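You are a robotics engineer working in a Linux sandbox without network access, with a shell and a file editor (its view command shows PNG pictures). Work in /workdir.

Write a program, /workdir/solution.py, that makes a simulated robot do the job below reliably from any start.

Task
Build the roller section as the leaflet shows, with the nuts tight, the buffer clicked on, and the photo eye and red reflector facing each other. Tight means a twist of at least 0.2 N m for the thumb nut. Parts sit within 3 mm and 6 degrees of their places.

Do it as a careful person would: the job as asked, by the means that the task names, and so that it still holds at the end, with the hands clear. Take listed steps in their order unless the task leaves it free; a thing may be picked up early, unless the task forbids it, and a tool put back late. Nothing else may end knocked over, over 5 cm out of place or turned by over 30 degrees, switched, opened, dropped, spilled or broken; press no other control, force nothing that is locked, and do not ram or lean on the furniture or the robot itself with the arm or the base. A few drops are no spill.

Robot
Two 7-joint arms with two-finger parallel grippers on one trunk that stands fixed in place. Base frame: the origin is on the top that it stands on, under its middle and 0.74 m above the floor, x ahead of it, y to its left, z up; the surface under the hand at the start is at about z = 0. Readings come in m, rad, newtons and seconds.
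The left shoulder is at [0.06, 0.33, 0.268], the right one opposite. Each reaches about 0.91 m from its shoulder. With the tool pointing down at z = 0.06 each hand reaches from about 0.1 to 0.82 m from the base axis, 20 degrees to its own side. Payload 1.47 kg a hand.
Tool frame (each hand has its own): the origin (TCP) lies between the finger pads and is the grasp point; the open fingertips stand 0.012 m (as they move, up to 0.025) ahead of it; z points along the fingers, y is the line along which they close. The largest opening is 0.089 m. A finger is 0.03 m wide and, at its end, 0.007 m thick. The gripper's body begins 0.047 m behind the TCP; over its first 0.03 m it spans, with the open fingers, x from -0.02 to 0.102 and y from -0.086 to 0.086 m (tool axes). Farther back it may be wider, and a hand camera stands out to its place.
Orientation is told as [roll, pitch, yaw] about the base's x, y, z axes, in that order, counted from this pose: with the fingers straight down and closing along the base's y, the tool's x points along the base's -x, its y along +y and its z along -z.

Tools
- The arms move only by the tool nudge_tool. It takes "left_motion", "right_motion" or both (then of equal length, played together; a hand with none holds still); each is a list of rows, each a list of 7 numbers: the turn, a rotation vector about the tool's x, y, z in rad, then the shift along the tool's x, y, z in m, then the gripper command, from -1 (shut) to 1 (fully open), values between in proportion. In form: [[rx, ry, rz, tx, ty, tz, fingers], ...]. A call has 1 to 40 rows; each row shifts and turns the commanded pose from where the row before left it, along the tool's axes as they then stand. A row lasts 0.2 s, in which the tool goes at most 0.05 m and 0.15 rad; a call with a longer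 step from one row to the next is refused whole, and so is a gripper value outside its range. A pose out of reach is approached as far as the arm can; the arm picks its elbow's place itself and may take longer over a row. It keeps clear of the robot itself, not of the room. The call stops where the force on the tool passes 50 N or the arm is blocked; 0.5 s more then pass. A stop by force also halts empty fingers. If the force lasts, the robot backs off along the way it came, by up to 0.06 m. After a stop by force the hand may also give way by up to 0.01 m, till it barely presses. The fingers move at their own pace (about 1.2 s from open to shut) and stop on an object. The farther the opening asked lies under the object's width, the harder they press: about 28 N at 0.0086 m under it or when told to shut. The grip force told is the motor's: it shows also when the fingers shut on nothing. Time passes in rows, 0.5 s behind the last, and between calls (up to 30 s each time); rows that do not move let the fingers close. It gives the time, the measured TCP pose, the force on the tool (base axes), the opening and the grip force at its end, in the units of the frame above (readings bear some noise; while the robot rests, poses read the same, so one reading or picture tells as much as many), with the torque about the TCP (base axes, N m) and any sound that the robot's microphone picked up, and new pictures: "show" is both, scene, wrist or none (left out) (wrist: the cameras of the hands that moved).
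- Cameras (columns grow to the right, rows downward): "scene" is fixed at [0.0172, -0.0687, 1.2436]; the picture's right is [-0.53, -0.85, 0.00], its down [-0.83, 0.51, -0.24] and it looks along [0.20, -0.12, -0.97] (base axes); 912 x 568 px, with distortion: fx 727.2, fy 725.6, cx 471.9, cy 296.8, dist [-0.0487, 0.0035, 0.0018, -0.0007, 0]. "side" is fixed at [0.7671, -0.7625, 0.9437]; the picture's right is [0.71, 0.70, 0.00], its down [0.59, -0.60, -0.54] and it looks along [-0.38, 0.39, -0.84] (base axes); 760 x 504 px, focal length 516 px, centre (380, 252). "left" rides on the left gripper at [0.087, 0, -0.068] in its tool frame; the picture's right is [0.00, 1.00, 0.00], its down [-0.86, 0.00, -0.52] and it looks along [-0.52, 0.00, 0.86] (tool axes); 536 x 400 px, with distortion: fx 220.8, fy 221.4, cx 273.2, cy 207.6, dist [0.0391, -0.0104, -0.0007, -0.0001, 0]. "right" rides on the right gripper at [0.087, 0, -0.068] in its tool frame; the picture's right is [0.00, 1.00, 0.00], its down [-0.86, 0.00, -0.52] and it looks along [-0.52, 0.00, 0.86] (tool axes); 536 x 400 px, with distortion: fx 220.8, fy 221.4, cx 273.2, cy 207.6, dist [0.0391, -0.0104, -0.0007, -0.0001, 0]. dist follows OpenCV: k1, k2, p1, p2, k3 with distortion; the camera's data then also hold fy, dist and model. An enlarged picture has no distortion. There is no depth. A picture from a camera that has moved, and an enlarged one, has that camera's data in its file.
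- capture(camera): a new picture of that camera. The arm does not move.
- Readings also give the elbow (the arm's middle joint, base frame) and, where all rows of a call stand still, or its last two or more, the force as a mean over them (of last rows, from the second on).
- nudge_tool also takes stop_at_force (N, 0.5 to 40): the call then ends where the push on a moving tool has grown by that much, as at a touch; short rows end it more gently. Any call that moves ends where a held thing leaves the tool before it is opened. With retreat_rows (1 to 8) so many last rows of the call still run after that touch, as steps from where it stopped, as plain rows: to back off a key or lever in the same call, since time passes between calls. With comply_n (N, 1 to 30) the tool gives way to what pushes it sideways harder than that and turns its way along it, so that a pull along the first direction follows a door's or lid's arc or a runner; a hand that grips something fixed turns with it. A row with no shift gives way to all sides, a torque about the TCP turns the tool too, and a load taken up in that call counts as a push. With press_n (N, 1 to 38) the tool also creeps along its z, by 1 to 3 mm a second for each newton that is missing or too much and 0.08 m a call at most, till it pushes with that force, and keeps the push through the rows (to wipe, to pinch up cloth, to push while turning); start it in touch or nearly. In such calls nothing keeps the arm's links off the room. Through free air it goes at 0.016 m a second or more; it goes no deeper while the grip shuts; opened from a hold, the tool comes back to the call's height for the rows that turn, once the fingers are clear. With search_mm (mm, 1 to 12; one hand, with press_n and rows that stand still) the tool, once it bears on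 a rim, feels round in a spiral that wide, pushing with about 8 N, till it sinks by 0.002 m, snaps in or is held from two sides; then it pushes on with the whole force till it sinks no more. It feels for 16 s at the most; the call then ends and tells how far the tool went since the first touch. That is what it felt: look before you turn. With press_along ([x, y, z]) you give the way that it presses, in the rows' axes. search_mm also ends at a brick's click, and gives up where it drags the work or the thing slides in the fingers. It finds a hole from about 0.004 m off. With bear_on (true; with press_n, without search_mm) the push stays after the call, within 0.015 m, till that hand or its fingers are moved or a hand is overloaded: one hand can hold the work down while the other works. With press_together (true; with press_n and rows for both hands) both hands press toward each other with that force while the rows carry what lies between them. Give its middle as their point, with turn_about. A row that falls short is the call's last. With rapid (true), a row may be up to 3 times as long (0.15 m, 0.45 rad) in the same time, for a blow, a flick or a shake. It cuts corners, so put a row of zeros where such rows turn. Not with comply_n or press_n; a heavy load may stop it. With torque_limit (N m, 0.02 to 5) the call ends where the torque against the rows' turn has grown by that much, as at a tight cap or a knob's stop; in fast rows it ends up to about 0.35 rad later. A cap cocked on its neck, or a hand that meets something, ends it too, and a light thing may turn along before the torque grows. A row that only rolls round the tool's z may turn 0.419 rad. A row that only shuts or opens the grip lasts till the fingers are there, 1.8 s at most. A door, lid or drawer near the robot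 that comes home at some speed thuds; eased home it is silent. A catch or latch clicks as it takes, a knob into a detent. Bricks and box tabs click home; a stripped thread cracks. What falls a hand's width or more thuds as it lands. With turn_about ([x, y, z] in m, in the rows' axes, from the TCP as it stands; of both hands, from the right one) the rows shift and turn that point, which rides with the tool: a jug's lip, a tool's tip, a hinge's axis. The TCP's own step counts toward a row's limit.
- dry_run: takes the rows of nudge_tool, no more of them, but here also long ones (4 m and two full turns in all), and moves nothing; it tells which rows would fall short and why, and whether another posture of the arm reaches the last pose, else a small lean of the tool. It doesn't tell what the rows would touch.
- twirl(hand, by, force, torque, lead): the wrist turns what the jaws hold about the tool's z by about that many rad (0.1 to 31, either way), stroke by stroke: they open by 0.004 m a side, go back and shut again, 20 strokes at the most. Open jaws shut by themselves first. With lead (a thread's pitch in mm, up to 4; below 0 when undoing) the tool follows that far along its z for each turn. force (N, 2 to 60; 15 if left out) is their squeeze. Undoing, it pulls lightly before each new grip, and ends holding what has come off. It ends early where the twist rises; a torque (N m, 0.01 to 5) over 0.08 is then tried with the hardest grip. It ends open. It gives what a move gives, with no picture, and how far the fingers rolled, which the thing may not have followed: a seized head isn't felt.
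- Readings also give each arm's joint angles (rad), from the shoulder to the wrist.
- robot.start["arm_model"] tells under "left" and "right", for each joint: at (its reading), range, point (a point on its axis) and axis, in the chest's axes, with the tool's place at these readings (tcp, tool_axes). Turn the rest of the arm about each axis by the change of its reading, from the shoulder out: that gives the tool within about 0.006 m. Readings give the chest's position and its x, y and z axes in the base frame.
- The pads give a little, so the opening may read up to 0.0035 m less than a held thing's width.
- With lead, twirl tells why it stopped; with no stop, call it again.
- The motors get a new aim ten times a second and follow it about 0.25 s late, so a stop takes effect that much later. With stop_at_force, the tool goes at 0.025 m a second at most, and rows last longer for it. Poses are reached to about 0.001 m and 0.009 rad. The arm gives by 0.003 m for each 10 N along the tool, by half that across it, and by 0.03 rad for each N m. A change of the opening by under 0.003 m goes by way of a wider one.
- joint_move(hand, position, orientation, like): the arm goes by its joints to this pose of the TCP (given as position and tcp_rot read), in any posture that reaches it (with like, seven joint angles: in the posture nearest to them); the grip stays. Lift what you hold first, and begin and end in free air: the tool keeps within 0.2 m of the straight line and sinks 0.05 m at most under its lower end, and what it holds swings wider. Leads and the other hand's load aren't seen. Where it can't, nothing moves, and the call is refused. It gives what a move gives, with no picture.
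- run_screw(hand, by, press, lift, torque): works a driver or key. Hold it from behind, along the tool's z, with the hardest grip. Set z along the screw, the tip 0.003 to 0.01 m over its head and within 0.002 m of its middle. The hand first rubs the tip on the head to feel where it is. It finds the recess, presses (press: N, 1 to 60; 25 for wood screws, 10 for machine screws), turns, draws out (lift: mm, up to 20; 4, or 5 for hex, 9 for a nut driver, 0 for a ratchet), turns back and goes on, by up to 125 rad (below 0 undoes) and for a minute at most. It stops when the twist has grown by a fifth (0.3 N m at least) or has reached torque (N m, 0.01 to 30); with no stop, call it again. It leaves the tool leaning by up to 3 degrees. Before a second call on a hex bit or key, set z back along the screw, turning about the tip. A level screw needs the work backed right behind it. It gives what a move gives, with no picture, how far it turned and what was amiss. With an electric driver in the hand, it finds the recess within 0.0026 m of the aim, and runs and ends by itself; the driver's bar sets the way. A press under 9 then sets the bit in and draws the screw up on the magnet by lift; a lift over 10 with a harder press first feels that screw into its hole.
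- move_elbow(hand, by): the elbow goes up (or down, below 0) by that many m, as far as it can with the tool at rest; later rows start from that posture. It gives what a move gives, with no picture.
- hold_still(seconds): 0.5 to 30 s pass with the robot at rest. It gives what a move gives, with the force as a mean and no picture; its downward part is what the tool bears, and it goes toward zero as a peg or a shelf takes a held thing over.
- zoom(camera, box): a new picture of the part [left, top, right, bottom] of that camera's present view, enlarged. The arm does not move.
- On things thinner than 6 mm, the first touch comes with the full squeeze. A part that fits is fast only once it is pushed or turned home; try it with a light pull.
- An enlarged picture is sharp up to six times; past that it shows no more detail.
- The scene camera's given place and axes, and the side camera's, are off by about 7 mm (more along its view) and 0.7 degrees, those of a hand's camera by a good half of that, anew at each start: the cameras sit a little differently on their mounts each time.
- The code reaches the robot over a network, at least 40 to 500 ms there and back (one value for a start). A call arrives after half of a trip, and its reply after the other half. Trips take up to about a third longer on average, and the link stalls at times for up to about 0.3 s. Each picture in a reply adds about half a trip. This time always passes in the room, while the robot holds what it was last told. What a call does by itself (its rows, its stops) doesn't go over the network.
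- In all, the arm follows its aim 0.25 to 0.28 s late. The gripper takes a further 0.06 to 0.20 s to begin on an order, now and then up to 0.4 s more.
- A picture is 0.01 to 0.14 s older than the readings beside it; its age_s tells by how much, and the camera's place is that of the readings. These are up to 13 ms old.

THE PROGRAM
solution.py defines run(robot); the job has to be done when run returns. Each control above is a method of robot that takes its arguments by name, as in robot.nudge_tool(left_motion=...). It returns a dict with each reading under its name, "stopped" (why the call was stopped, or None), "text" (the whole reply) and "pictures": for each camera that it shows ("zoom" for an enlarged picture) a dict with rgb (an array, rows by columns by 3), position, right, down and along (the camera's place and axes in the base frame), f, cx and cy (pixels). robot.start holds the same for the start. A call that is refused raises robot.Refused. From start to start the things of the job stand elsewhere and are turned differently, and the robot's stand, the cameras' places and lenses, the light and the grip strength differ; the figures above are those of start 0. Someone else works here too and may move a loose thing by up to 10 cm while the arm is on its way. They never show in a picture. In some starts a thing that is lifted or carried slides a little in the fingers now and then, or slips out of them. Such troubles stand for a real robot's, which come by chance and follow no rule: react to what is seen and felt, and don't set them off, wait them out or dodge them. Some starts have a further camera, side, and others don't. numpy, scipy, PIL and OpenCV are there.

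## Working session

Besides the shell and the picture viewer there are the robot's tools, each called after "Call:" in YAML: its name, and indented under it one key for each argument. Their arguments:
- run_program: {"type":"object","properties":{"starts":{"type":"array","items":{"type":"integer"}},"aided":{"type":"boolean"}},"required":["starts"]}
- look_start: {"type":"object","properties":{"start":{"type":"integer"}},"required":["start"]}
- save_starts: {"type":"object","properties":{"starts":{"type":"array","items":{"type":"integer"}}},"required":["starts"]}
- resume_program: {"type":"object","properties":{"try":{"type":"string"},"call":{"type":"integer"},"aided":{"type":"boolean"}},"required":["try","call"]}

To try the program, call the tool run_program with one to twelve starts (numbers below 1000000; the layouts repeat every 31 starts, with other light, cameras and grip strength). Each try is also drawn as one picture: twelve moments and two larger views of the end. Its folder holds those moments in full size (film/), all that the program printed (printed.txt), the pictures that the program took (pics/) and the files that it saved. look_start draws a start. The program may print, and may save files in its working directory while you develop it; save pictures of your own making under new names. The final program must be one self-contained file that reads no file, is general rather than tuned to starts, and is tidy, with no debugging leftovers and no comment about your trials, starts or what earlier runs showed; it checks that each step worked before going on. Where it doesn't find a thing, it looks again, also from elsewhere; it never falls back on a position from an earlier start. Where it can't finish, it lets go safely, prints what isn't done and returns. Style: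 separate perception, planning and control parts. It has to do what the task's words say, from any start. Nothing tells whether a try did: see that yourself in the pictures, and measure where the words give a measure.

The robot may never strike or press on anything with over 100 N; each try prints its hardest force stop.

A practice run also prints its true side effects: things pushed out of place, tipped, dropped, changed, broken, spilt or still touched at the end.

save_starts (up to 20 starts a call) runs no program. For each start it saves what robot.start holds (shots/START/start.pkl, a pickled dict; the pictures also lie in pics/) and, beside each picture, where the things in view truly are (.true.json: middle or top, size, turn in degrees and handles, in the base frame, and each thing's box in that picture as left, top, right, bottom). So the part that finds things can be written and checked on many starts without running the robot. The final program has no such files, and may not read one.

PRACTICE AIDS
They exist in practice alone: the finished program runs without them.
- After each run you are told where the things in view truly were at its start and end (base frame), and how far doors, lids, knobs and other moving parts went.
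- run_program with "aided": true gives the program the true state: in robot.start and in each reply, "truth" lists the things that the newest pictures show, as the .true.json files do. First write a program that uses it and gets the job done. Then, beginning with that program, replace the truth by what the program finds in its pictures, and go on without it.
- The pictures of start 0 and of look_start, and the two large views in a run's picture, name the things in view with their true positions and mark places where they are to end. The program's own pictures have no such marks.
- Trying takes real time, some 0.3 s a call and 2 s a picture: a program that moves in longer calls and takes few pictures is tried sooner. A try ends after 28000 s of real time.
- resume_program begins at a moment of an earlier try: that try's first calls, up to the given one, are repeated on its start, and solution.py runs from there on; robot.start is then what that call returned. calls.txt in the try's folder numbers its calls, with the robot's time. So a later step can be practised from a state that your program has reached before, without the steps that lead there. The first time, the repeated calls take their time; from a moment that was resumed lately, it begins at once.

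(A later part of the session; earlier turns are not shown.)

```bash
cd /workdir; cat src/00_header.py src/10_geometry.py src/20_kit.py
```

```text
"""Builds the roller section of the leaflet with two arms.

The file has five parts: geometry, the kit (what the leaflet shows), perception, planning and control.
Lengths are in metres and angles in radians; a pose is a 4 x 4 matrix in the robot's base frame.
"""
import contextlib
import itertools
from dataclasses import dataclass, field, replace
from functools import cached_property, lru_cache

import cv2
import numpy as np
from scipy.ndimage import maximum_filter
from scipy.spatial import ConvexHull
from scipy.spatial.transform import Rotation

HANDS = ("left", "right")
MM = 0.001


# ======================================================================================================================
# Geometry
# ======================================================================================================================

def pose_of(position=(0.0, 0.0, 0.0), rotation=None):
    pose = np.eye(4)
    pose[:3, 3] = position
    if rotation is not None:
        pose[:3, :3] = rotation
    return pose


def shift(x=0.0, y=0.0, z=0.0):
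    return pose_of((x, y, z))


def turn(x=0.0, y=0.0, z=0.0):
    """The pose that turns by this rotation vector."""
    return pose_of(rotation=cv2.Rodrigues(np.array([x, y, z], float))[0])


def flat_pose(x, y, yaw, z=0.0):
    return shift(x, y, z) @ turn(z=yaw)


def twist(values):
    """The pose for three shifts and a rotation vector."""
    return shift(*values[:3]) @ turn(*values[3:6])


def inverse(pose):
    return pose_of(-pose[:3, :3].T @ pose[:3, 3], pose[:3, :3].T)


def moved(pose, points):
    return np.asarray(points) @ pose[:3, :3].T + pose[:3, 3]


def rotation_vector(pose):
    return Rotation.from_matrix(pose[:3, :3]).as_rotvec()


def gap(a, b):
    """Distance and angle between two poses."""
    return float(np.linalg.norm(a[:3, 3] - b[:3, 3])), float(np.linalg.norm(rotation_vector(inverse(a) @ b)))


def yaw_of(pose):
    return float(np.arctan2(pose[1, 0], pose[0, 0]))


def wrapped(angle, period=2 * np.pi):
    return (angle + period / 2) % period - period / 2


def unit(vectors):
    return vectors / np.maximum(np.linalg.norm(vectors, axis=-1, keepdims=True), 1e-12)


def swinging(direction, goal):
    """The least turn that takes one unit vector to another."""
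    return turn(*unit(np.cross(direction, goal)) * np.arccos(np.clip(direction @ goal, -1.0, 1.0)))


def between(a, b, share):
    """The pose that lies this share of the straight way from a to b."""
    return pose_of(a[:3, 3] + share * (b[:3, 3] - a[:3, 3]), (a @ turn(*share * rotation_vector(inverse(a) @ b)))[:3, :3])


def spaced(a, b, step):
    """Evenly spaced points between a and b, without the ends."""
    count = max(1, round(np.linalg.norm(b - a) / step))
    return a + (np.arange(count)[:, None] + 0.5) / count * (b - a)


class Solid:
    """A convex body. Its tint names the colour it shows; a body that is not drawn gives no edges to look for."""

    def __init__(self, points, tint=None, drawn=True):
        self.points, self.tint, self.drawn = np.asarray(points, float), tint, drawn
        self.hull = ConvexHull(self.points)
        self.planes = self.hull.equations[np.unique(self.hull.equations.round(6), axis=0, return_index=True)[1]]

    def placed(self, pose):
        return Solid(moved(pose, self.points), self.tint, self.drawn)

    def edges(self):
        """Each edge's two ends and the normals of the two faces that meet there."""
        hull = self.hull
        for face, neighbours in enumerate(hull.neighbors):
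            for corner, other in enumerate(neighbours):
                first, second = hull.equations[face, :3], hull.equations[other, :3]
                if other > face and first @ second < 0.9999:
                    a, b = self.points[np.delete(hull.simplices[face], corner)]
                    yield a, b, first, second


def box(xs, ys, zs, tint=None, drawn=True):
    """A box from three ranges in millimetres; a single number is a width about zero."""
    ranges = [(-r / 2, r / 2) if np.isscalar(r) else r for r in (xs, ys, zs)]
    return Solid(np.array(list(itertools.product(*ranges))) * MM, tint, drawn)


def ring(x, y, z, radius, sides=24, phase=0.0):
    """The corners of a level polygon, from millimetres."""
    angles = phase + np.arange(sides) * 2 * np.pi / sides
    return np.column_stack([x + radius * np.cos(angles), y + radius * np.sin(angles), np.full(sides, z)]) * MM


def lathe(x, y, profile, tint=None, sides=24, phase=0.0, drawn=True):
    """An upright convex body from (height, radius) pairs in millimetres."""
    return Solid(np.vstack([ring(x, y, z, radius, sides, phase) for z, radius in profile]), tint, drawn)


class Shape:
    """A rigid thing made of solids and flat outlines, sampled along its edges and over its faces."""

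    def __init__(self, solids, outlines=(), step=2 * MM):
        self.solids = list(solids)
        self.planes = np.vstack([solid.planes for solid in self.solids])
        self.first_planes = np.cumsum([0] + [len(solid.planes) for solid in self.solids[:-1]])
        self.corners = np.vstack([solid.points for solid in self.solids])
        self.low, self.high = self.corners.min(axis=0), self.corners.max(axis=0)
        self.middle, self.radius = (self.low + self.high) / 2, np.linalg.norm(self.high - self.low) / 2
        self._sample_edges(outlines, step)
        self._sample_faces(step)

    def _sample_edges(self, outlines, step):
        lines = [edge for solid in self.solids if solid.drawn for edge in solid.edges()]
        for corners, normal in outlines:
            lines += [(a, b, normal, normal) for a, b in zip(corners, np.roll(corners, -1, axis=0))]
        rows = [np.concatenate([point, unit(b - a), first, second])
                for a, b, first, second in lines for point in spaced(a, b, step)]
        rows = np.array(rows).reshape(-1, 12)
        points, _, first, second = np.split(rows, 4, axis=1)
        outside = self.distance(points + 0.1 * MM * (first + second)) > 0
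        across = 0.1 * MM * (first - second)
        seam = outside & (np.minimum(self.distance(points + across), self.distance(points - across)) < -0.01 * MM)
        buried = self.distance(points) < -0.1 * MM
        self.edge_points, self.tangents, self.first, self.second = np.split(rows[~seam & ~buried], 4, axis=1)
        bend = (self.first * self.second).sum(axis=1)
        self.sharp = (bend < 0.6) | (bend > 0.9999)
        self.edge_weights = np.ones(len(self.sharp))

    def _sample_faces(self, step):
        random = np.random.default_rng(0)
        points, normals, tints = [], [], []
        for solid in self.solids:
            triangles = solid.points[solid.hull.simplices]
            areas = np.linalg.norm(np.cross(triangles[:, 1] - triangles[:, 0], triangles[:, 2] - triangles[:, 0]), axis=1)
            count = int(np.clip(areas.sum() / (2 * step) ** 2, 12, 600))
            chosen = random.choice(len(areas), count, p=areas / areas.sum())
            points.append(np.einsum("nk,nkd->nd", random.dirichlet([1, 1, 1], count), triangles[chosen]))
            normals.append(solid.hull.equations[chosen, :3])
            tints += [solid.tint or ""] * count
        self.face_points, self.face_normals, self.face_tints = np.vstack(points), np.vstack(normals), np.array(tints)

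    @cached_property
    def skin(self):
        """Points spread over the whole surface."""
        points = np.vstack([self.corners, self.edge_points, self.face_points])
        return points[np.unique(np.round(points / (3 * MM)), axis=0, return_index=True)[1]]

    def _heights(self, points):
        return points @ self.planes[:, :3].T + self.planes[:, 3]

    def distance(self, points):
        """A lower bound of the points' distance, below zero inside."""
        return np.maximum.reduceat(self._heights(points), self.first_planes, axis=1).min(axis=1)

    def hides(self, points, eye, margin):
        """Which points lie behind this shape, grown by the margin, as seen from the eye."""
        sight = points - eye
        along = np.clip((sight @ (self.middle - eye)) / (sight * sight).sum(axis=1), 0.0, 1.0)
        near = np.linalg.norm(eye + along[:, None] * sight - self.middle, axis=1) < self.radius + abs(margin)
        hidden = np.zeros(len(points), bool)
        if near.any():
            at_point = self._heights(points[near]) - margin
            rate = self._heights(eye) - margin - at_point
            crossing = -at_point / np.where(np.abs(rate) < 1e-12, 1e-12, rate)
            enter = np.maximum.reduceat(np.where(rate < 0, crossing, 0.0), self.first_planes, axis=1)
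            leave = np.minimum.reduceat(np.where(rate >= 0, crossing, 1.0), self.first_planes, axis=1)
            hidden[near] = (np.maximum(enter, 0.0) < np.minimum(leave, 1.0)).any(axis=1)
        return hidden

# ======================================================================================================================
# The kit: shapes in millimetres, and the places that the leaflet gives them
# ======================================================================================================================

UP = np.array([0.0, 0.0, 1.0])
PLATE_TOP, STUD_TOP, PIN_TOP, POST_TOP = 10, 77, 41, 91
RAIL_MIDDLE, RAIL_SIDE, HOLE_REACH = -16.5, 70, 145
SLOTS = tuple(46 * (k - 2.5) for k in range(6))
STUDS = tuple((RAIL_MIDDLE + end * HOLE_REACH, side * RAIL_SIDE) for end in (-1, 1) for side in (1, -1))
POST_AT, POST_SIDE, PIN_AT, PIN_SIDE = 29.5, 98, 166.5, 25
ARROW = np.array([(-137, -99.5), (-47, -99.5), (-47, -107), (-17, -96.5), (-47, -86), (-47, -93.5), (-137, -93.5)]) * MM
ARROW_OUTLINE = [(np.array([(x, y, 10.3 * MM) for x, y in ARROW]), UP)]
SQUARE = dict(sides=4, phase=np.pi / 4)


def holes(places, radius, half_height, **polygon):
    """The mouths of upright through holes."""
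    return [(ring(x, 0, side * half_height, radius, **polygon), side * UP) for x in places for side in (1, -1)]


def lying(solid):
    """An upright body laid along x."""
    return solid.placed(turn(y=np.pi / 2))


def plate_shape():
    solids = [box(362.4, 223.4, (0, PLATE_TOP), "plain"), box((-137, -25), (-99, -94), (PLATE_TOP, 10.2), "red", False)]
    solids += [lathe(x, y, [(PLATE_TOP, 3), (STUD_TOP - 1, 3), (STUD_TOP, 2)], sides=16) for x, y in STUDS]
    for side in (1, -1):
        solids.append(lathe(PIN_AT, side * PIN_SIDE, [(PLATE_TOP, 3), (PIN_TOP - 5, 3), (PIN_TOP, 1.5)], sides=16))
        solids.append(lathe(POST_AT, side * POST_SIDE, [(PLATE_TOP, 5.66), (POST_TOP - 5, 5.66), (POST_TOP, 2.8)], **SQUARE))
    return Shape(solids, ARROW_OUTLINE, step=4 * MM)


def rail_shape():
    solids = [box(316, 16, (-18, 5), "black")]
    walls = [(-158, 0)] + [(x + side * 4.5, side) for x in SLOTS for side in (-1, 1)] + [(158, 0)]
    for ends in zip(walls[::2], walls[1::2]):
        corners = [(x + side * chamfer, y, z) for x, side in ends for z, chamfer in ((5, 0), (14, 0), (18, 2.6))
                   for y in (-8, 8)]
        solids.append(Solid(np.array(corners) * MM, "black"))
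    return Shape(solids, holes((-HOLE_REACH, HOLE_REACH), 4, 18, sides=12), step=3 * MM)


def roller_shape(tint):
    """A steel roller's sides mirror the table, so they count for less than its ends and its axle."""
    shape = Shape([lying(lathe(0, 0, [(-59.5, 14.5), (-58, 16), (58, 16), (59.5, 14.5)], tint, sides=32)),
                   lying(lathe(0, 0, [(-60, 12.8), (60, 12.8)])),
                   lying(lathe(0, 0, [(-75.6, 3.3), (-74.9, 4), (74.9, 4), (75.6, 3.3)], sides=12))], step=2.5 * MM)
    if tint == "steel":
        shape.edge_weights[np.abs(shape.edge_points[:, 0]) < 57.9 * MM] = 0.25
    return shape


def socketed(*solids):
    """A part that goes onto a post. Its off-centre hole tells its heading, so the hole's edges count for more."""
    shape = Shape(solids, holes((0,), 6.5, 11, **SQUARE), 1.5 * MM)
    shape.edge_weights[np.abs(shape.edge_points[:, :2]).max(axis=1) < 5 * MM] = 4.0
    return shape


def rack_shape():
    solids = [box(290, (y - 6, y + 6), (0, 6), "wood") for y in (-40, 40)]
    solids += [box((x - 4, x + 4), 68, (0, 6), "wood") for x in (-139, 139)]
    solids += [box((46.4 * k - 6, 46.4 * k + 6), (y - 6, y + 6), (6, 18), "wood") for k in range(-3, 4) for y in (-40, 40)]
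    return Shape(solids, step=4 * MM)


BOARD = shift(z=3 * MM) @ turn(y=np.radians(-60))


def leaflet_shape():
    """The board leans back along x from its lower edge, over a flat foot."""
    return Shape([box((0, 300), 420, (-3, 0), "plain").placed(BOARD), box((0, 200), 420, (0, 3))], step=6 * MM)


def spins(count):
    return [turn(z=2 * np.pi * k / count) for k in range(count)]


FLIP = turn(x=np.pi)
ON_SIDE, ON_END = [turn(x=np.pi / 2)], [turn(y=np.pi / 2)]


@dataclass(frozen=True, eq=False)
class Kind:
    """A sort of thing.

    spin: how many turns about its upright axis look alike; flips: whether it is the same upside down;
    fallen: how else it can lie; depth: how far the fingertips reach past its middle; offsets: where along it
    it may be gripped; enough: the share of its outline that has to be in view to know it; clarity: how plainly its
    outline shows in a picture.
    """
    name: str
    count: int
    shape: Shape
    tint: str
    spin: int = 2
    flips: bool = False
    fallen: tuple = ()
    depth: float = 0.0
    offsets: tuple = (0.0,)
    enough: float = 0.6
    clarity: float = 0.92

    @property
    def attitudes(self):
        return np.eye(4), *self.fallen

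    @property
    def symmetries(self):
        return [flip @ spin for flip in (np.eye(4), FLIP)[:1 + self.flips] for spin in spins(self.spin)]


PLATE = Kind("bed plate", 1, plate_shape(), "plain", spin=1, enough=0.3)
LEAFLET = Kind("leaflet", 1, leaflet_shape(), "plain", spin=1, enough=0.2)
RACK = Kind("roller rack", 1, rack_shape(), "wood", enough=0.3, clarity=0.7)
LONG_OFFSETS, ROLLER_OFFSETS = (0.0, 0.023, -0.023, 0.046, -0.046), (0.0, 0.014, -0.014, 0.028, -0.028)
RAIL = Kind("side rail", 2, rail_shape(), "black", fallen=(*ON_SIDE, FLIP), depth=11 * MM, offsets=LONG_OFFSETS)
BAR = Kind("guide bar", 2, Shape([box(316, 16, 18, "yellow")], holes((-HOLE_REACH, HOLE_REACH), 4, 9, sides=12), 3 * MM),
           "yellow", flips=True, fallen=(*ON_SIDE,), depth=1 * MM, offsets=LONG_OFFSETS)
STEEL_ROLLER = Kind("steel roller", 4, roller_shape("steel"), "steel", depth=11 * MM, offsets=ROLLER_OFFSETS, clarity=0.75)
HIGHLIGHT = (box(120, 18, (-4, 16), "shiny"), box(152, 6, 8, "shiny"))
RED_ROLLER = Kind("red roller", 2, roller_shape("red"), "red", depth=11 * MM, offsets=ROLLER_OFFSETS, clarity=0.85)
ROLLER_CORE = Kind("roller core", 0, Shape([lying(lathe(0, 0, [(-60, 10), (60, 10)], sides=12))]), "")
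NUT = Kind("thumb nut", 4, Shape([lathe(0, 0, [(-2, 12.8), (8, 12.8)], "gold"), lathe(0, 0, [(-8, 7.75), (-2, 7.75)], "gold")],
                                 holes((0,), 3.3, 8, sides=12), 1.5 * MM),
           "gold", spin=12, fallen=(*ON_SIDE, FLIP, turn(x=0.87)), depth=4.5 * MM, clarity=0.8)
STOP = Kind("end stop", 1, Shape([box(84, 14, 62, "blue")], holes((-PIN_SIDE, PIN_SIDE), 4, 31, sides=12)),
            "blue", flips=True, fallen=(*ON_SIDE, *ON_END), offsets=(0.0, 0.015, -0.015))
BUFFER = Kind("buffer", 1, Shape([box(72, 24.4, (3, 10), "black"), box(72, (7.2, 12.2), (-10, 3), "black"),
                                  box(72, (-12.2, -7.2), (-10, 3), "black")], step=1.5 * MM),
              "black", fallen=(*ON_SIDE, *ON_END, FLIP), depth=6 * MM, offsets=(0.0, 0.012, -0.012))
SLEEVE = Kind("post sleeve", 2, Shape([box(19.6, 19.6, 56, "grey")], holes((0,), 6.5, 28, **SQUARE), 1.5 * MM),
              "grey", spin=4, flips=True, fallen=(*ON_SIDE,))
EYE = Kind("photo eye", 1, socketed(box((-9.6, 16.2), 21.8, 22, "orange"), lying(lathe(0, 0, [(16.2, 8), (24.4, 8)], "black"))),
           "orange", spin=1, flips=True, fallen=(*ON_SIDE, *ON_END, turn(y=-np.pi / 2)), depth=7 * MM)
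REFLECTOR = Kind("reflector", 1, socketed(box((-9.6, 16), 29.8, 22, "white"), box((16, 18.4), 26, 18, "red")),
                 "white", spin=1, flips=True, fallen=(*ON_SIDE, *ON_END, turn(y=-np.pi / 2)), depth=7 * MM)
ROLLERS, LONG_PARTS = (RED_ROLLER, STEEL_ROLLER), (RAIL, BAR)
PARTS = (RAIL, BAR, *ROLLERS, STOP, BUFFER, EYE, REFLECTOR, SLEEVE, NUT)
RACK_LEVEL, SLOT_PITCH = 6 * MM, 46.2 * MM
THREAD_LENGTH, THREAD_PITCH, COLLAR = 6 * MM, 1 * MM, 15.5 * MM


def plainest(kind, pose):
    """The same pose of a part, told with as little tilt as its symmetry allows."""
    if kind in ROLLERS:
        return pose @ turn(x=np.arctan2(-pose[2, 1], pose[2, 2]))
    if kind is NUT and abs(pose[2, 2]) < 0.999:
        return pose @ turn(z=np.arctan2(-pose[2, 0], pose[2, 1]))
    return pose @ FLIP if kind.flips and pose[2, 2] < 0 else pose


@dataclass(frozen=True, eq=False)
class Step:
    """A part's place on the plate, and how far above that place it first meets what it goes onto."""
    name: str
    kind: Kind
    place: np.ndarray
    entry: float


def leaflet_steps():
    """The leaflet's steps in their order. The plate's x runs along its arrow, which lies on its side of negative y."""
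    def steps(kind, entry, *places):
        return [Step(kind.name + (f" {number}" if len(places) > 1 else ""), kind,
                     flat_pose(x * MM, y * MM, np.radians(yaw), z * MM), entry * MM)
                for number, (x, y, z, yaw) in enumerate(places, 1)]

    rollers = [Step(f"{kind.name} in slot {number}", kind, flat_pose((RAIL_MIDDLE + slot) * MM, 0, np.pi / 2, 38 * MM), 24 * MM)
               for number, (slot, kind) in enumerate(zip(SLOTS, [STEEL_ROLLER] * 3 + [RED_ROLLER, STEEL_ROLLER, RED_ROLLER]), 1)]
    return (*steps(RAIL, STUD_TOP - PLATE_TOP, (RAIL_MIDDLE, RAIL_SIDE, 28, 0), (RAIL_MIDDLE, -RAIL_SIDE, 28, 0)), *rollers,
            *steps(BAR, STUD_TOP - 46, (RAIL_MIDDLE, RAIL_SIDE, 55, 0), (RAIL_MIDDLE, -RAIL_SIDE, 55, 0)),
            *steps(NUT, STUD_TOP - 64, *((x, y, 72, 0) for x, y in STUDS)),
            *steps(STOP, PIN_TOP - PLATE_TOP, (PIN_AT, 0, 41, 90)), *steps(BUFFER, 12, (PIN_AT, 0, 70.2, 90)),
            *steps(SLEEVE, POST_TOP - PLATE_TOP, (POST_AT, POST_SIDE, 38, 0), (POST_AT, -POST_SIDE, 38, 0)),
            *steps(EYE, POST_TOP - 66, (POST_AT, -POST_SIDE, 77, 90)), *steps(REFLECTOR, POST_TOP - 66, (POST_AT, POST_SIDE, 77, -90)))


STEPS = leaflet_steps()


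@lru_cache(maxsize=None)
def assembly_kind(steps):
    """The plate with these steps' parts on it, as one thing."""
    solids = PLATE.shape.solids + [solid.placed(step.place) for step in steps for solid in step.kind.shape.solids]
    return Kind("assembly", 1, Shape(solids, ARROW_OUTLINE, step=4 * MM), "", spin=1, enough=0.1)
```

```bash
cd /workdir; cat src/25_robot.py src/30_camera.py
```

```text
# ======================================================================================================================
# The robot's body
# ======================================================================================================================

WIDEST = 88.9 * MM
FINGERS_DOWN = np.diag([-1.0, 1.0, -1.0, 1.0])
SHOULDERS = {"left": np.array([0.06, 0.33, 0.268]), "right": np.array([0.06, -0.33, 0.268])}
OUTWARD = {"left": 1, "right": -1}
WRIST_BEHIND, WRIST_ASIDE = 0.247, 0.076
FINGER_BOXES = 4
CAMERA_MOUNT = shift(0.087, 0.0, -0.0675) @ turn(y=-0.5434) @ turn(z=np.pi / 2)


def other(hand):
    return HANDS[1 - HANDS.index(hand)]


def tip_reach(opening):
    """How far the fingertips stand ahead of the TCP."""
    return np.sqrt(0.055 ** 2 - (opening / 2 - 0.009) ** 2) - 0.030


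@lru_cache(maxsize=None)
def hand_boxes(opening_mm):
    """The hand as boxes, each a lower and an upper corner in the tool's axes: the fingers first, then the rest."""
    half, tip = opening_mm / 2, tip_reach(opening_mm * MM) / MM
    side = [((-15, 15), (half, half + 11), (tip - 38, tip)), ((-15, 15), (half, half + 24), (tip - 52, tip - 38)),
            ((-18, 18), (half, 50 + 0.6 * half), (-50, tip - 52))]
    sides = [ranges for x, (y0, y1), z in side for ranges in ((x, (y0, y1), z), (x, (-y1, -y0), z))]
    body = [((-27, 27), (-60 - 0.6 * half, 60 + 0.6 * half), (-85, -47)), ((-40, 40), (-54, 54), (-170, -85)),
            ((-58, -34), (-15, 15), (-120, -80)), ((20, 113), (-20, 20), (-104, -62)), ((-46, 46), (-46, 46), (-300, -170))]
    return np.array(sides + body).transpose(0, 2, 1) * MM


@lru_cache(maxsize=None)
def finger_shape(opening_mm):
    """The parts of the hand that its own camera sees."""
    return Shape([box(*corners.T / MM) for corners in hand_boxes(opening_mm)[:7]], step=0.05)


def stand_shape():
    solids = [lathe(0, 0, [(0, 53), (48, 53)], sides=12), lathe(0, 0, [(48, 30), (80, 30)], sides=8),
              box((-110, 76), 60, (78, 100)), lathe(-7, 0, [(100, 20), (700, 20)], sides=8)]
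    for x, y, _ in np.array(list(SHOULDERS.values())) / MM:
        solids += [lathe(x, y, [(0, 66), (16, 66)], sides=12), lathe(x, y, [(16, 53), (330, 53)], sides=12)]
    return Shape(solids, step=6 * MM)


STAND = stand_shape()
SHOULDER_SWEEP = Shape([lathe(x / MM, y / MM, [(170, 115), (620, 115)], sides=12) for x, y, _ in SHOULDERS.values()], step=0.01)


# ======================================================================================================================
# Perception: pictures, and how well a shape in a pose explains them
# ======================================================================================================================

BEIGE = np.array([1.03, 1.0, 0.81])
LIKELY, SURE = 0.35, 0.55
BRIGHTEST = 65535


def band(values, low, high, soft):
    return np.clip(np.minimum(values - low, high - values) / soft + 0.5, 0.0, 1.0)


TINTS = {
    "plain": lambda hue, sat, val: band(sat, -1, 0.155, 0.04),
    "steel": lambda hue, sat, val: np.maximum(band(sat, -1, 0.17, 0.04), band(val, 0, 0.55, 0.2) * band(sat, -1, 0.45, 0.1)),
    "shiny": lambda hue, sat, val: band(sat, -1, 0.19, 0.04) * band(val, 0.5, 9, 0.2),
    "grey": lambda hue, sat, val: band(sat, -1, 0.175, 0.04) * band(val, 0.22, 0.9, 0.12),
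    "white": lambda hue, sat, val: band(sat, -1, 0.16, 0.04) * band(val, 0.6, 9, 0.2),
    "black": lambda hue, sat, val: band(val, -1, 0.55, 0.12) * band(sat, -1, 0.5, 0.1),
    "red": lambda hue, sat, val: band((hue + 60) % 360, 40, 75, 5) * band(sat, 0.4, 2, 0.15),
    "orange": lambda hue, sat, val: band(hue, 15, 35, 5) * band(sat, 0.48, 2, 0.12),
    "wood": lambda hue, sat, val: band(hue, 24, 43, 5) * band(sat, 0.3, 0.6, 0.06),
    "gold": lambda hue, sat, val: band(hue, 36, 72, 5) * band(sat + 0.25 * np.clip(val - 1, 0, 1), 0.48, 2, 0.1),
    "yellow": lambda hue, sat, val: band(hue, 46, 68, 5) * band(sat, 0.42, 2, 0.1),
    "blue": lambda hue, sat, val: band(hue, 190, 245, 15) * band(sat, 0.22, 2, 0.1),
    "table": lambda hue, sat, val: band(hue, 42, 60, 5) * band(sat, 0.165, 0.29, 0.03),
}


@dataclass(eq=False)
class Camera:
    """A hand's camera: where it sits on the tool, how its picture is shifted, and how it renders the table's colour."""
    mount: np.ndarray = field(default_factory=CAMERA_MOUNT.copy)
    skew: np.ndarray = field(default_factory=lambda: np.zeros(2))
    table_colour: np.ndarray = field(default_factory=BEIGE.copy)


@dataclass(eq=False)
class Thing:
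    """A thing is askew if it does not lie flat on the table, the plate or the rack, and inverted if it is known to stand
    upside down though it looks the same that way."""
    kind: Kind
    pose: np.ndarray
    score: float = 1.0
    askew: bool = False
    inverted: bool = False

    def resembles(self, thing):
        gaps = [gap(self.pose @ same, thing.pose) for same in self.kind.symmetries]
        return self.kind is thing.kind and any(distance < 5 * MM and angle < 0.3 for distance, angle in gaps)


class View:
    """An enlarged picture from a hand's camera, with the tool's pose and opening at that moment."""

    def __init__(self, picture, camera, tool, opening):
        self.rgb, self.camera, self.tool = picture["rgb"], camera, tool
        self.focal, self.centre = picture["f"], np.array([picture["cx"], picture["cy"]]) - 0.5
        self.fingers = finger_shape(2 * round(opening / MM / 2))
        self.size = np.array(self.rgb.shape[1::-1])
        self._grain = None, None

    @property
    def pose(self):
        return self.tool @ self.camera.mount

    @property
    def eye(self):
        return self.pose[:3, 3]

    def project(self, points):
        local = moved(inverse(self.pose), points)
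        return (local[..., :2] / np.maximum(local[..., 2:], 1e-3) + self.camera.skew) * self.focal + self.centre

    def frames(self, pixels, border=3):
        return ((pixels > border) & (pixels < self.size - 1 - border)).all(axis=-1)

    def pixel_size(self, point):
        return max(moved(inverse(self.pose), point)[2], 0.05) / self.focal

    def sees(self, points, blockers=()):
        """Which points are in the picture and not behind the fingers, the robot's stand or the given things."""
        seen = self.frames(self.project(points))
        if not seen.any():
            return seen
        shapes, poses = zip((self.fingers, self.tool), (STAND, np.eye(4)), *((t.kind.shape, t.pose) for t in blockers))
        poses, eye = np.array(poses), self.eye
        middles = np.einsum("nij,nj->ni", poses[:, :3, :3], [shape.middle for shape in shapes]) + poses[:, :3, 3] - eye
        asides = (middles * middles).sum(axis=1) - (unit(points[seen] - eye) @ middles.T).max(axis=0) ** 2
        for shape, pose, aside in zip(shapes, poses, asides):
            if aside < shape.radius ** 2 and seen.any():
                back = inverse(pose)
                seen[seen] = ~shape.hides(moved(back, points[seen]), moved(back, eye), 0.0)
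        return seen

    @cached_property
    def light(self):
        """The picture in proportion to the light, up to BRIGHTEST."""
        return cv2.GaussianBlur((BRIGHTEST * (np.arange(256) / 255) ** 2.2).astype(np.uint16)[self.rgb], (0, 0), 0.6)

    @cached_property
    def directions(self):
        picture = cv2.GaussianBlur(np.log(self.rgb + np.float32(25)), (0, 0), 0.8)
        dx, dy = (cv2.Sobel(picture, cv2.CV_32F, *order, scale=1 / 8) for order in ((1, 0), (0, 1)))
        steps = np.dstack([(dx * dx - dy * dy).mean(axis=2), 2 * (dx * dy).mean(axis=2)])
        return steps / (np.linalg.norm(steps, axis=2, keepdims=True) + 0.02 ** 2)

    def grain(self, blur):
        """The edges as a field of doubled directions, so that a blurred copy still tells an edge's direction."""
        if self._grain[0] != blur:
            self._grain = blur, cv2.GaussianBlur(self.directions, (0, 0), max(0.8, 0.6 * blur))
        return self._grain[1]

    @cached_property
    def colours(self):
        """Hue in degrees, saturation, and brightness against the table's, with the camera's cast taken out."""
        balanced = cv2.GaussianBlur(self.rgb.astype(np.float32), (0, 0), 1.0) + 1
        balanced *= (BEIGE / self.camera.table_colour).astype(np.float32)
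        hue, saturation, value = cv2.split(cv2.cvtColor(balanced, cv2.COLOR_RGB2HSV))
        table = value[(np.abs(hue - 50) < 20) & (np.abs(saturation - 0.21) < 0.05)]
        value /= np.clip(np.percentile(table, 65) if table.size > 5000 else 150, 90, 230)
        return np.array([hue, saturation, value], np.float16)

    def tint(self, name, points=None):
        """How much each pixel, or the pixel of each of these points, looks like this colour, from 0 to 1."""
        colours = self.colours
        if points is not None:
            columns, rows = np.clip(np.round(self.project(points)), 0, self.size - 1).astype(int).T
            colours = colours[:, rows, columns]
        return TINTS[name](*colours.astype(np.float32))


def sample(image, pixels, border=cv2.BORDER_REPLICATE):
    pixels = np.asarray(pixels, np.float32)
    return cv2.remap(image, pixels.reshape(len(pixels), -1, 2), None, cv2.INTER_LINEAR, borderMode=border).reshape(
        pixels.shape[:-1] + image.shape[2:])


def doubled(normals):
    """Directions in a picture with their angles doubled, so that opposite ones are the same."""
    return np.stack([normals[..., 0] ** 2 - normals[..., 1] ** 2, 2 * normals.prod(axis=-1)], axis=-1)


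def balance(camera, views):
    """Takes the most common pale yellowish colour in front of the robot as the table's."""
    spots = np.array(list(itertools.product(np.arange(0.1, 0.55, 0.01), np.arange(-0.45, 0.45, 0.01), [0.0])))
    colours = np.vstack([sample(cv2.blur(view.rgb, (5, 5)), pixels[view.frames(pixels)]) for view in views
                         for pixels in [view.project(spots)] if view.frames(pixels).any()]) + 1.0
    ratios = np.log(colours / colours[:, 1:2])
    ratios = ratios[(colours[:, 1] > 70) & (np.abs(ratios - np.log(BEIGE)).max(axis=1) < 0.25)]
    mode = np.array([np.median(ratios[:, 0]), 0.0, np.percentile(ratios[:, 2], 30)])
    for width in (0.06, 0.04, 0.03, 0.03):
        mode = np.average(ratios, axis=0, weights=np.exp(-0.5 * ((ratios - mode) ** 2).sum(axis=1) / width ** 2) + 1e-12)
    camera.table_colour = np.exp(mode)


class Outline:
    """The edge points of a shape that one view should show, and where the picture has edges near them."""

    def __init__(self, view, shape, pose, blockers, most):
        self.view = view
        eye = moved(inverse(pose), view.eye)
        sight = eye - shape.edge_points
        first, second = (shape.first * sight).sum(axis=1) > 0, (shape.second * sight).sum(axis=1) > 0
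        chosen = np.flatnonzero((first ^ second) | (first & second & shape.sharp))
        chosen = chosen[::max(1, int(view.frames(view.project(moved(pose, shape.edge_points[chosen]))).sum()) // most)]
        chosen = chosen[~shape.hides(shape.edge_points[chosen], eye, -0.2 * MM)]
        weights = np.where((first ^ second)[chosen], 1.0, 0.5) * shape.edge_weights[chosen]
        seen = view.sees(moved(pose, shape.edge_points[chosen]), blockers)
        self.share = weights[seen].sum() / max(weights.sum(), 1.0)
        self.points, self.tangents = shape.edge_points[chosen[seen]], shape.tangents[chosen[seen]]
        self.weights = weights[seen]

    def project(self, pose):
        pixels = self.view.project(moved(pose, self.points))
        along = unit(self.view.project(moved(pose, self.points + 0.5 * MM * self.tangents)) - pixels)
        return pixels, along[:, ::-1] * (-1, 1)

    def match(self, pose, reach):
        """Looks across each edge, within this distance, for the nearest clear step in the picture."""
        pixels, self.normals = self.project(pose)
        self.pixel = self.view.pixel_size(moved(pose, self.points.mean(axis=0)))
        self.reach = float(np.clip(reach / self.pixel, 2.0, 16.0))
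        offsets = np.arange(-np.ceil(self.reach) - 1.5, np.ceil(self.reach) + 1.6, 0.5)
        line = pixels[:, None] + offsets[:, None] * self.normals[:, None]
        sideways = (self.normals[:, ::-1] * (1, -1))[:, None]
        profile = sum(sample(self.view.light, line + side * sideways) / BRIGHTEST for side in (-1.2, 0, 1.2)) / 3
        step = np.sqrt(((profile[:, 4:] - profile[:, :-4]) ** 2).mean(axis=2))
        contrast = step / ((profile[:, 4:] + profile[:, :-4]).mean(axis=2) / 2 + 0.02)
        offsets = offsets[2:-2]
        peaks = (step[:, 1:-1] >= step[:, :-2]) & (step[:, 1:-1] > step[:, 2:])
        clear = peaks * (contrast ** 2 / (contrast ** 2 + 0.12 ** 2))[:, 1:-1]
        best = (clear * np.exp(-(offsets[1:-1] / self.reach) ** 2)).argmax(axis=1)
        rows = np.arange(len(pixels))
        before, at, after = (step[rows, best + k] for k in range(3))
        found = offsets[best + 1] + np.clip(0.25 * (before - after) / np.minimum(before - 2 * at + after, -1e-9), -0.5, 0.5)
        self.targets = (pixels * self.normals).sum(axis=1) + found
        aligned = (unit(sample(self.view.directions, pixels + found[:, None] * self.normals)) * doubled(self.normals)).sum(axis=1)
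        self.clear = clear[rows, best] * np.clip(0.2 + 1.2 * aligned, 0.0, 1.0)

    def equations(self, pose):
        """The misses in pixels, their weights, and their slopes along shifts of the points in the camera's frame."""
        local = moved(inverse(self.view.pose) @ pose, self.points)
        misses = (self.view.project(moved(pose, self.points)) * self.normals).sum(axis=1) - self.targets
        depth = np.maximum(local[:, 2:], 1e-3)
        slopes = np.column_stack([self.normals, -(self.normals * local[:, :2] / depth).sum(axis=1)]) * self.view.focal / depth
        noise = max(0.5, 0.3 * MM / self.pixel, self.reach / 4)
        weights = self.weights * self.clear / (noise ** 2 + misses ** 2) / max(1.0, len(misses) / 40) ** 0.5
        return misses, weights, slopes, local

    def pose_slopes(self, pose, slopes, axes):
        """The slopes along the thing's shifts and turns about these axes through its origin."""
        slopes = slopes @ self.view.pose[:3, :3].T @ axes
        return np.column_stack([slopes, np.cross(self.points @ pose[:3, :3].T @ axes, slopes)])

    def support(self, pose):
        """The share of the outline that lies on edges of the picture."""
        self.match(pose, 1.2 * MM)
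        misses = self.equations(pose)[0]
        near = np.exp(-0.5 * (misses / max(0.9, 0.6 * MM / self.pixel)) ** 2)
        return float(np.average(self.clear * near, weights=self.weights))


def outlines(shape, pose, views, blockers, most=3, points=260):
    """The outlines in those views that show the most of the shape."""
    corners = moved(pose, shape.face_points[::max(1, len(shape.face_points) // 40)])
    framed = sorted(views, key=lambda view: -view.frames(view.project(corners)).mean())
    found = [Outline(view, shape, pose, blockers, points) for view in framed[:most] if view.frames(view.project(corners)).any()]
    return [outline for outline in found if len(outline.points) >= 10 and outline.share > 0.08]


def nudged(pose, values, axes):
    return pose_of(pose[:3, 3] + axes @ values[:3], turn(*axes @ values[3:])[:3, :3] @ pose[:3, :3])


def resting(distance=10 * MM, angle=0.3):
    """How freely a thing that stands on something level may differ from a guess: three shifts and three turns."""
    return np.array([distance, distance, 1e-6, 1e-6, 1e-6, angle])


def fit(shape, guess, views, blockers=(), freedom=resting(), axes=np.eye(3), reaches=(4, 2.5, 1.5, 1)):
    """The pose near the guess in which the shape's edges best meet the pictures', and its outlines there."""
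    values, pose, lines = np.zeros(6), guess, []
    for index, reach in enumerate(reaches):
        if index % 2 == 0:
            lines = outlines(shape, pose, views, blockers)
        for line in lines:
            line.match(pose, reach * MM)
        for _ in range(2):
            matrix, vector = np.eye(6), -values / freedom
            for line in lines:
                misses, weights, slopes, _ = line.equations(pose)
                slopes = line.pose_slopes(pose, slopes, axes) * freedom
                matrix, vector = matrix + slopes.T @ (slopes * weights[:, None]), vector - slopes.T @ (weights * misses)
            values = values + np.linalg.solve(matrix, vector) * freedom
            pose = nudged(guess, values, axes)
    return pose, lines
```

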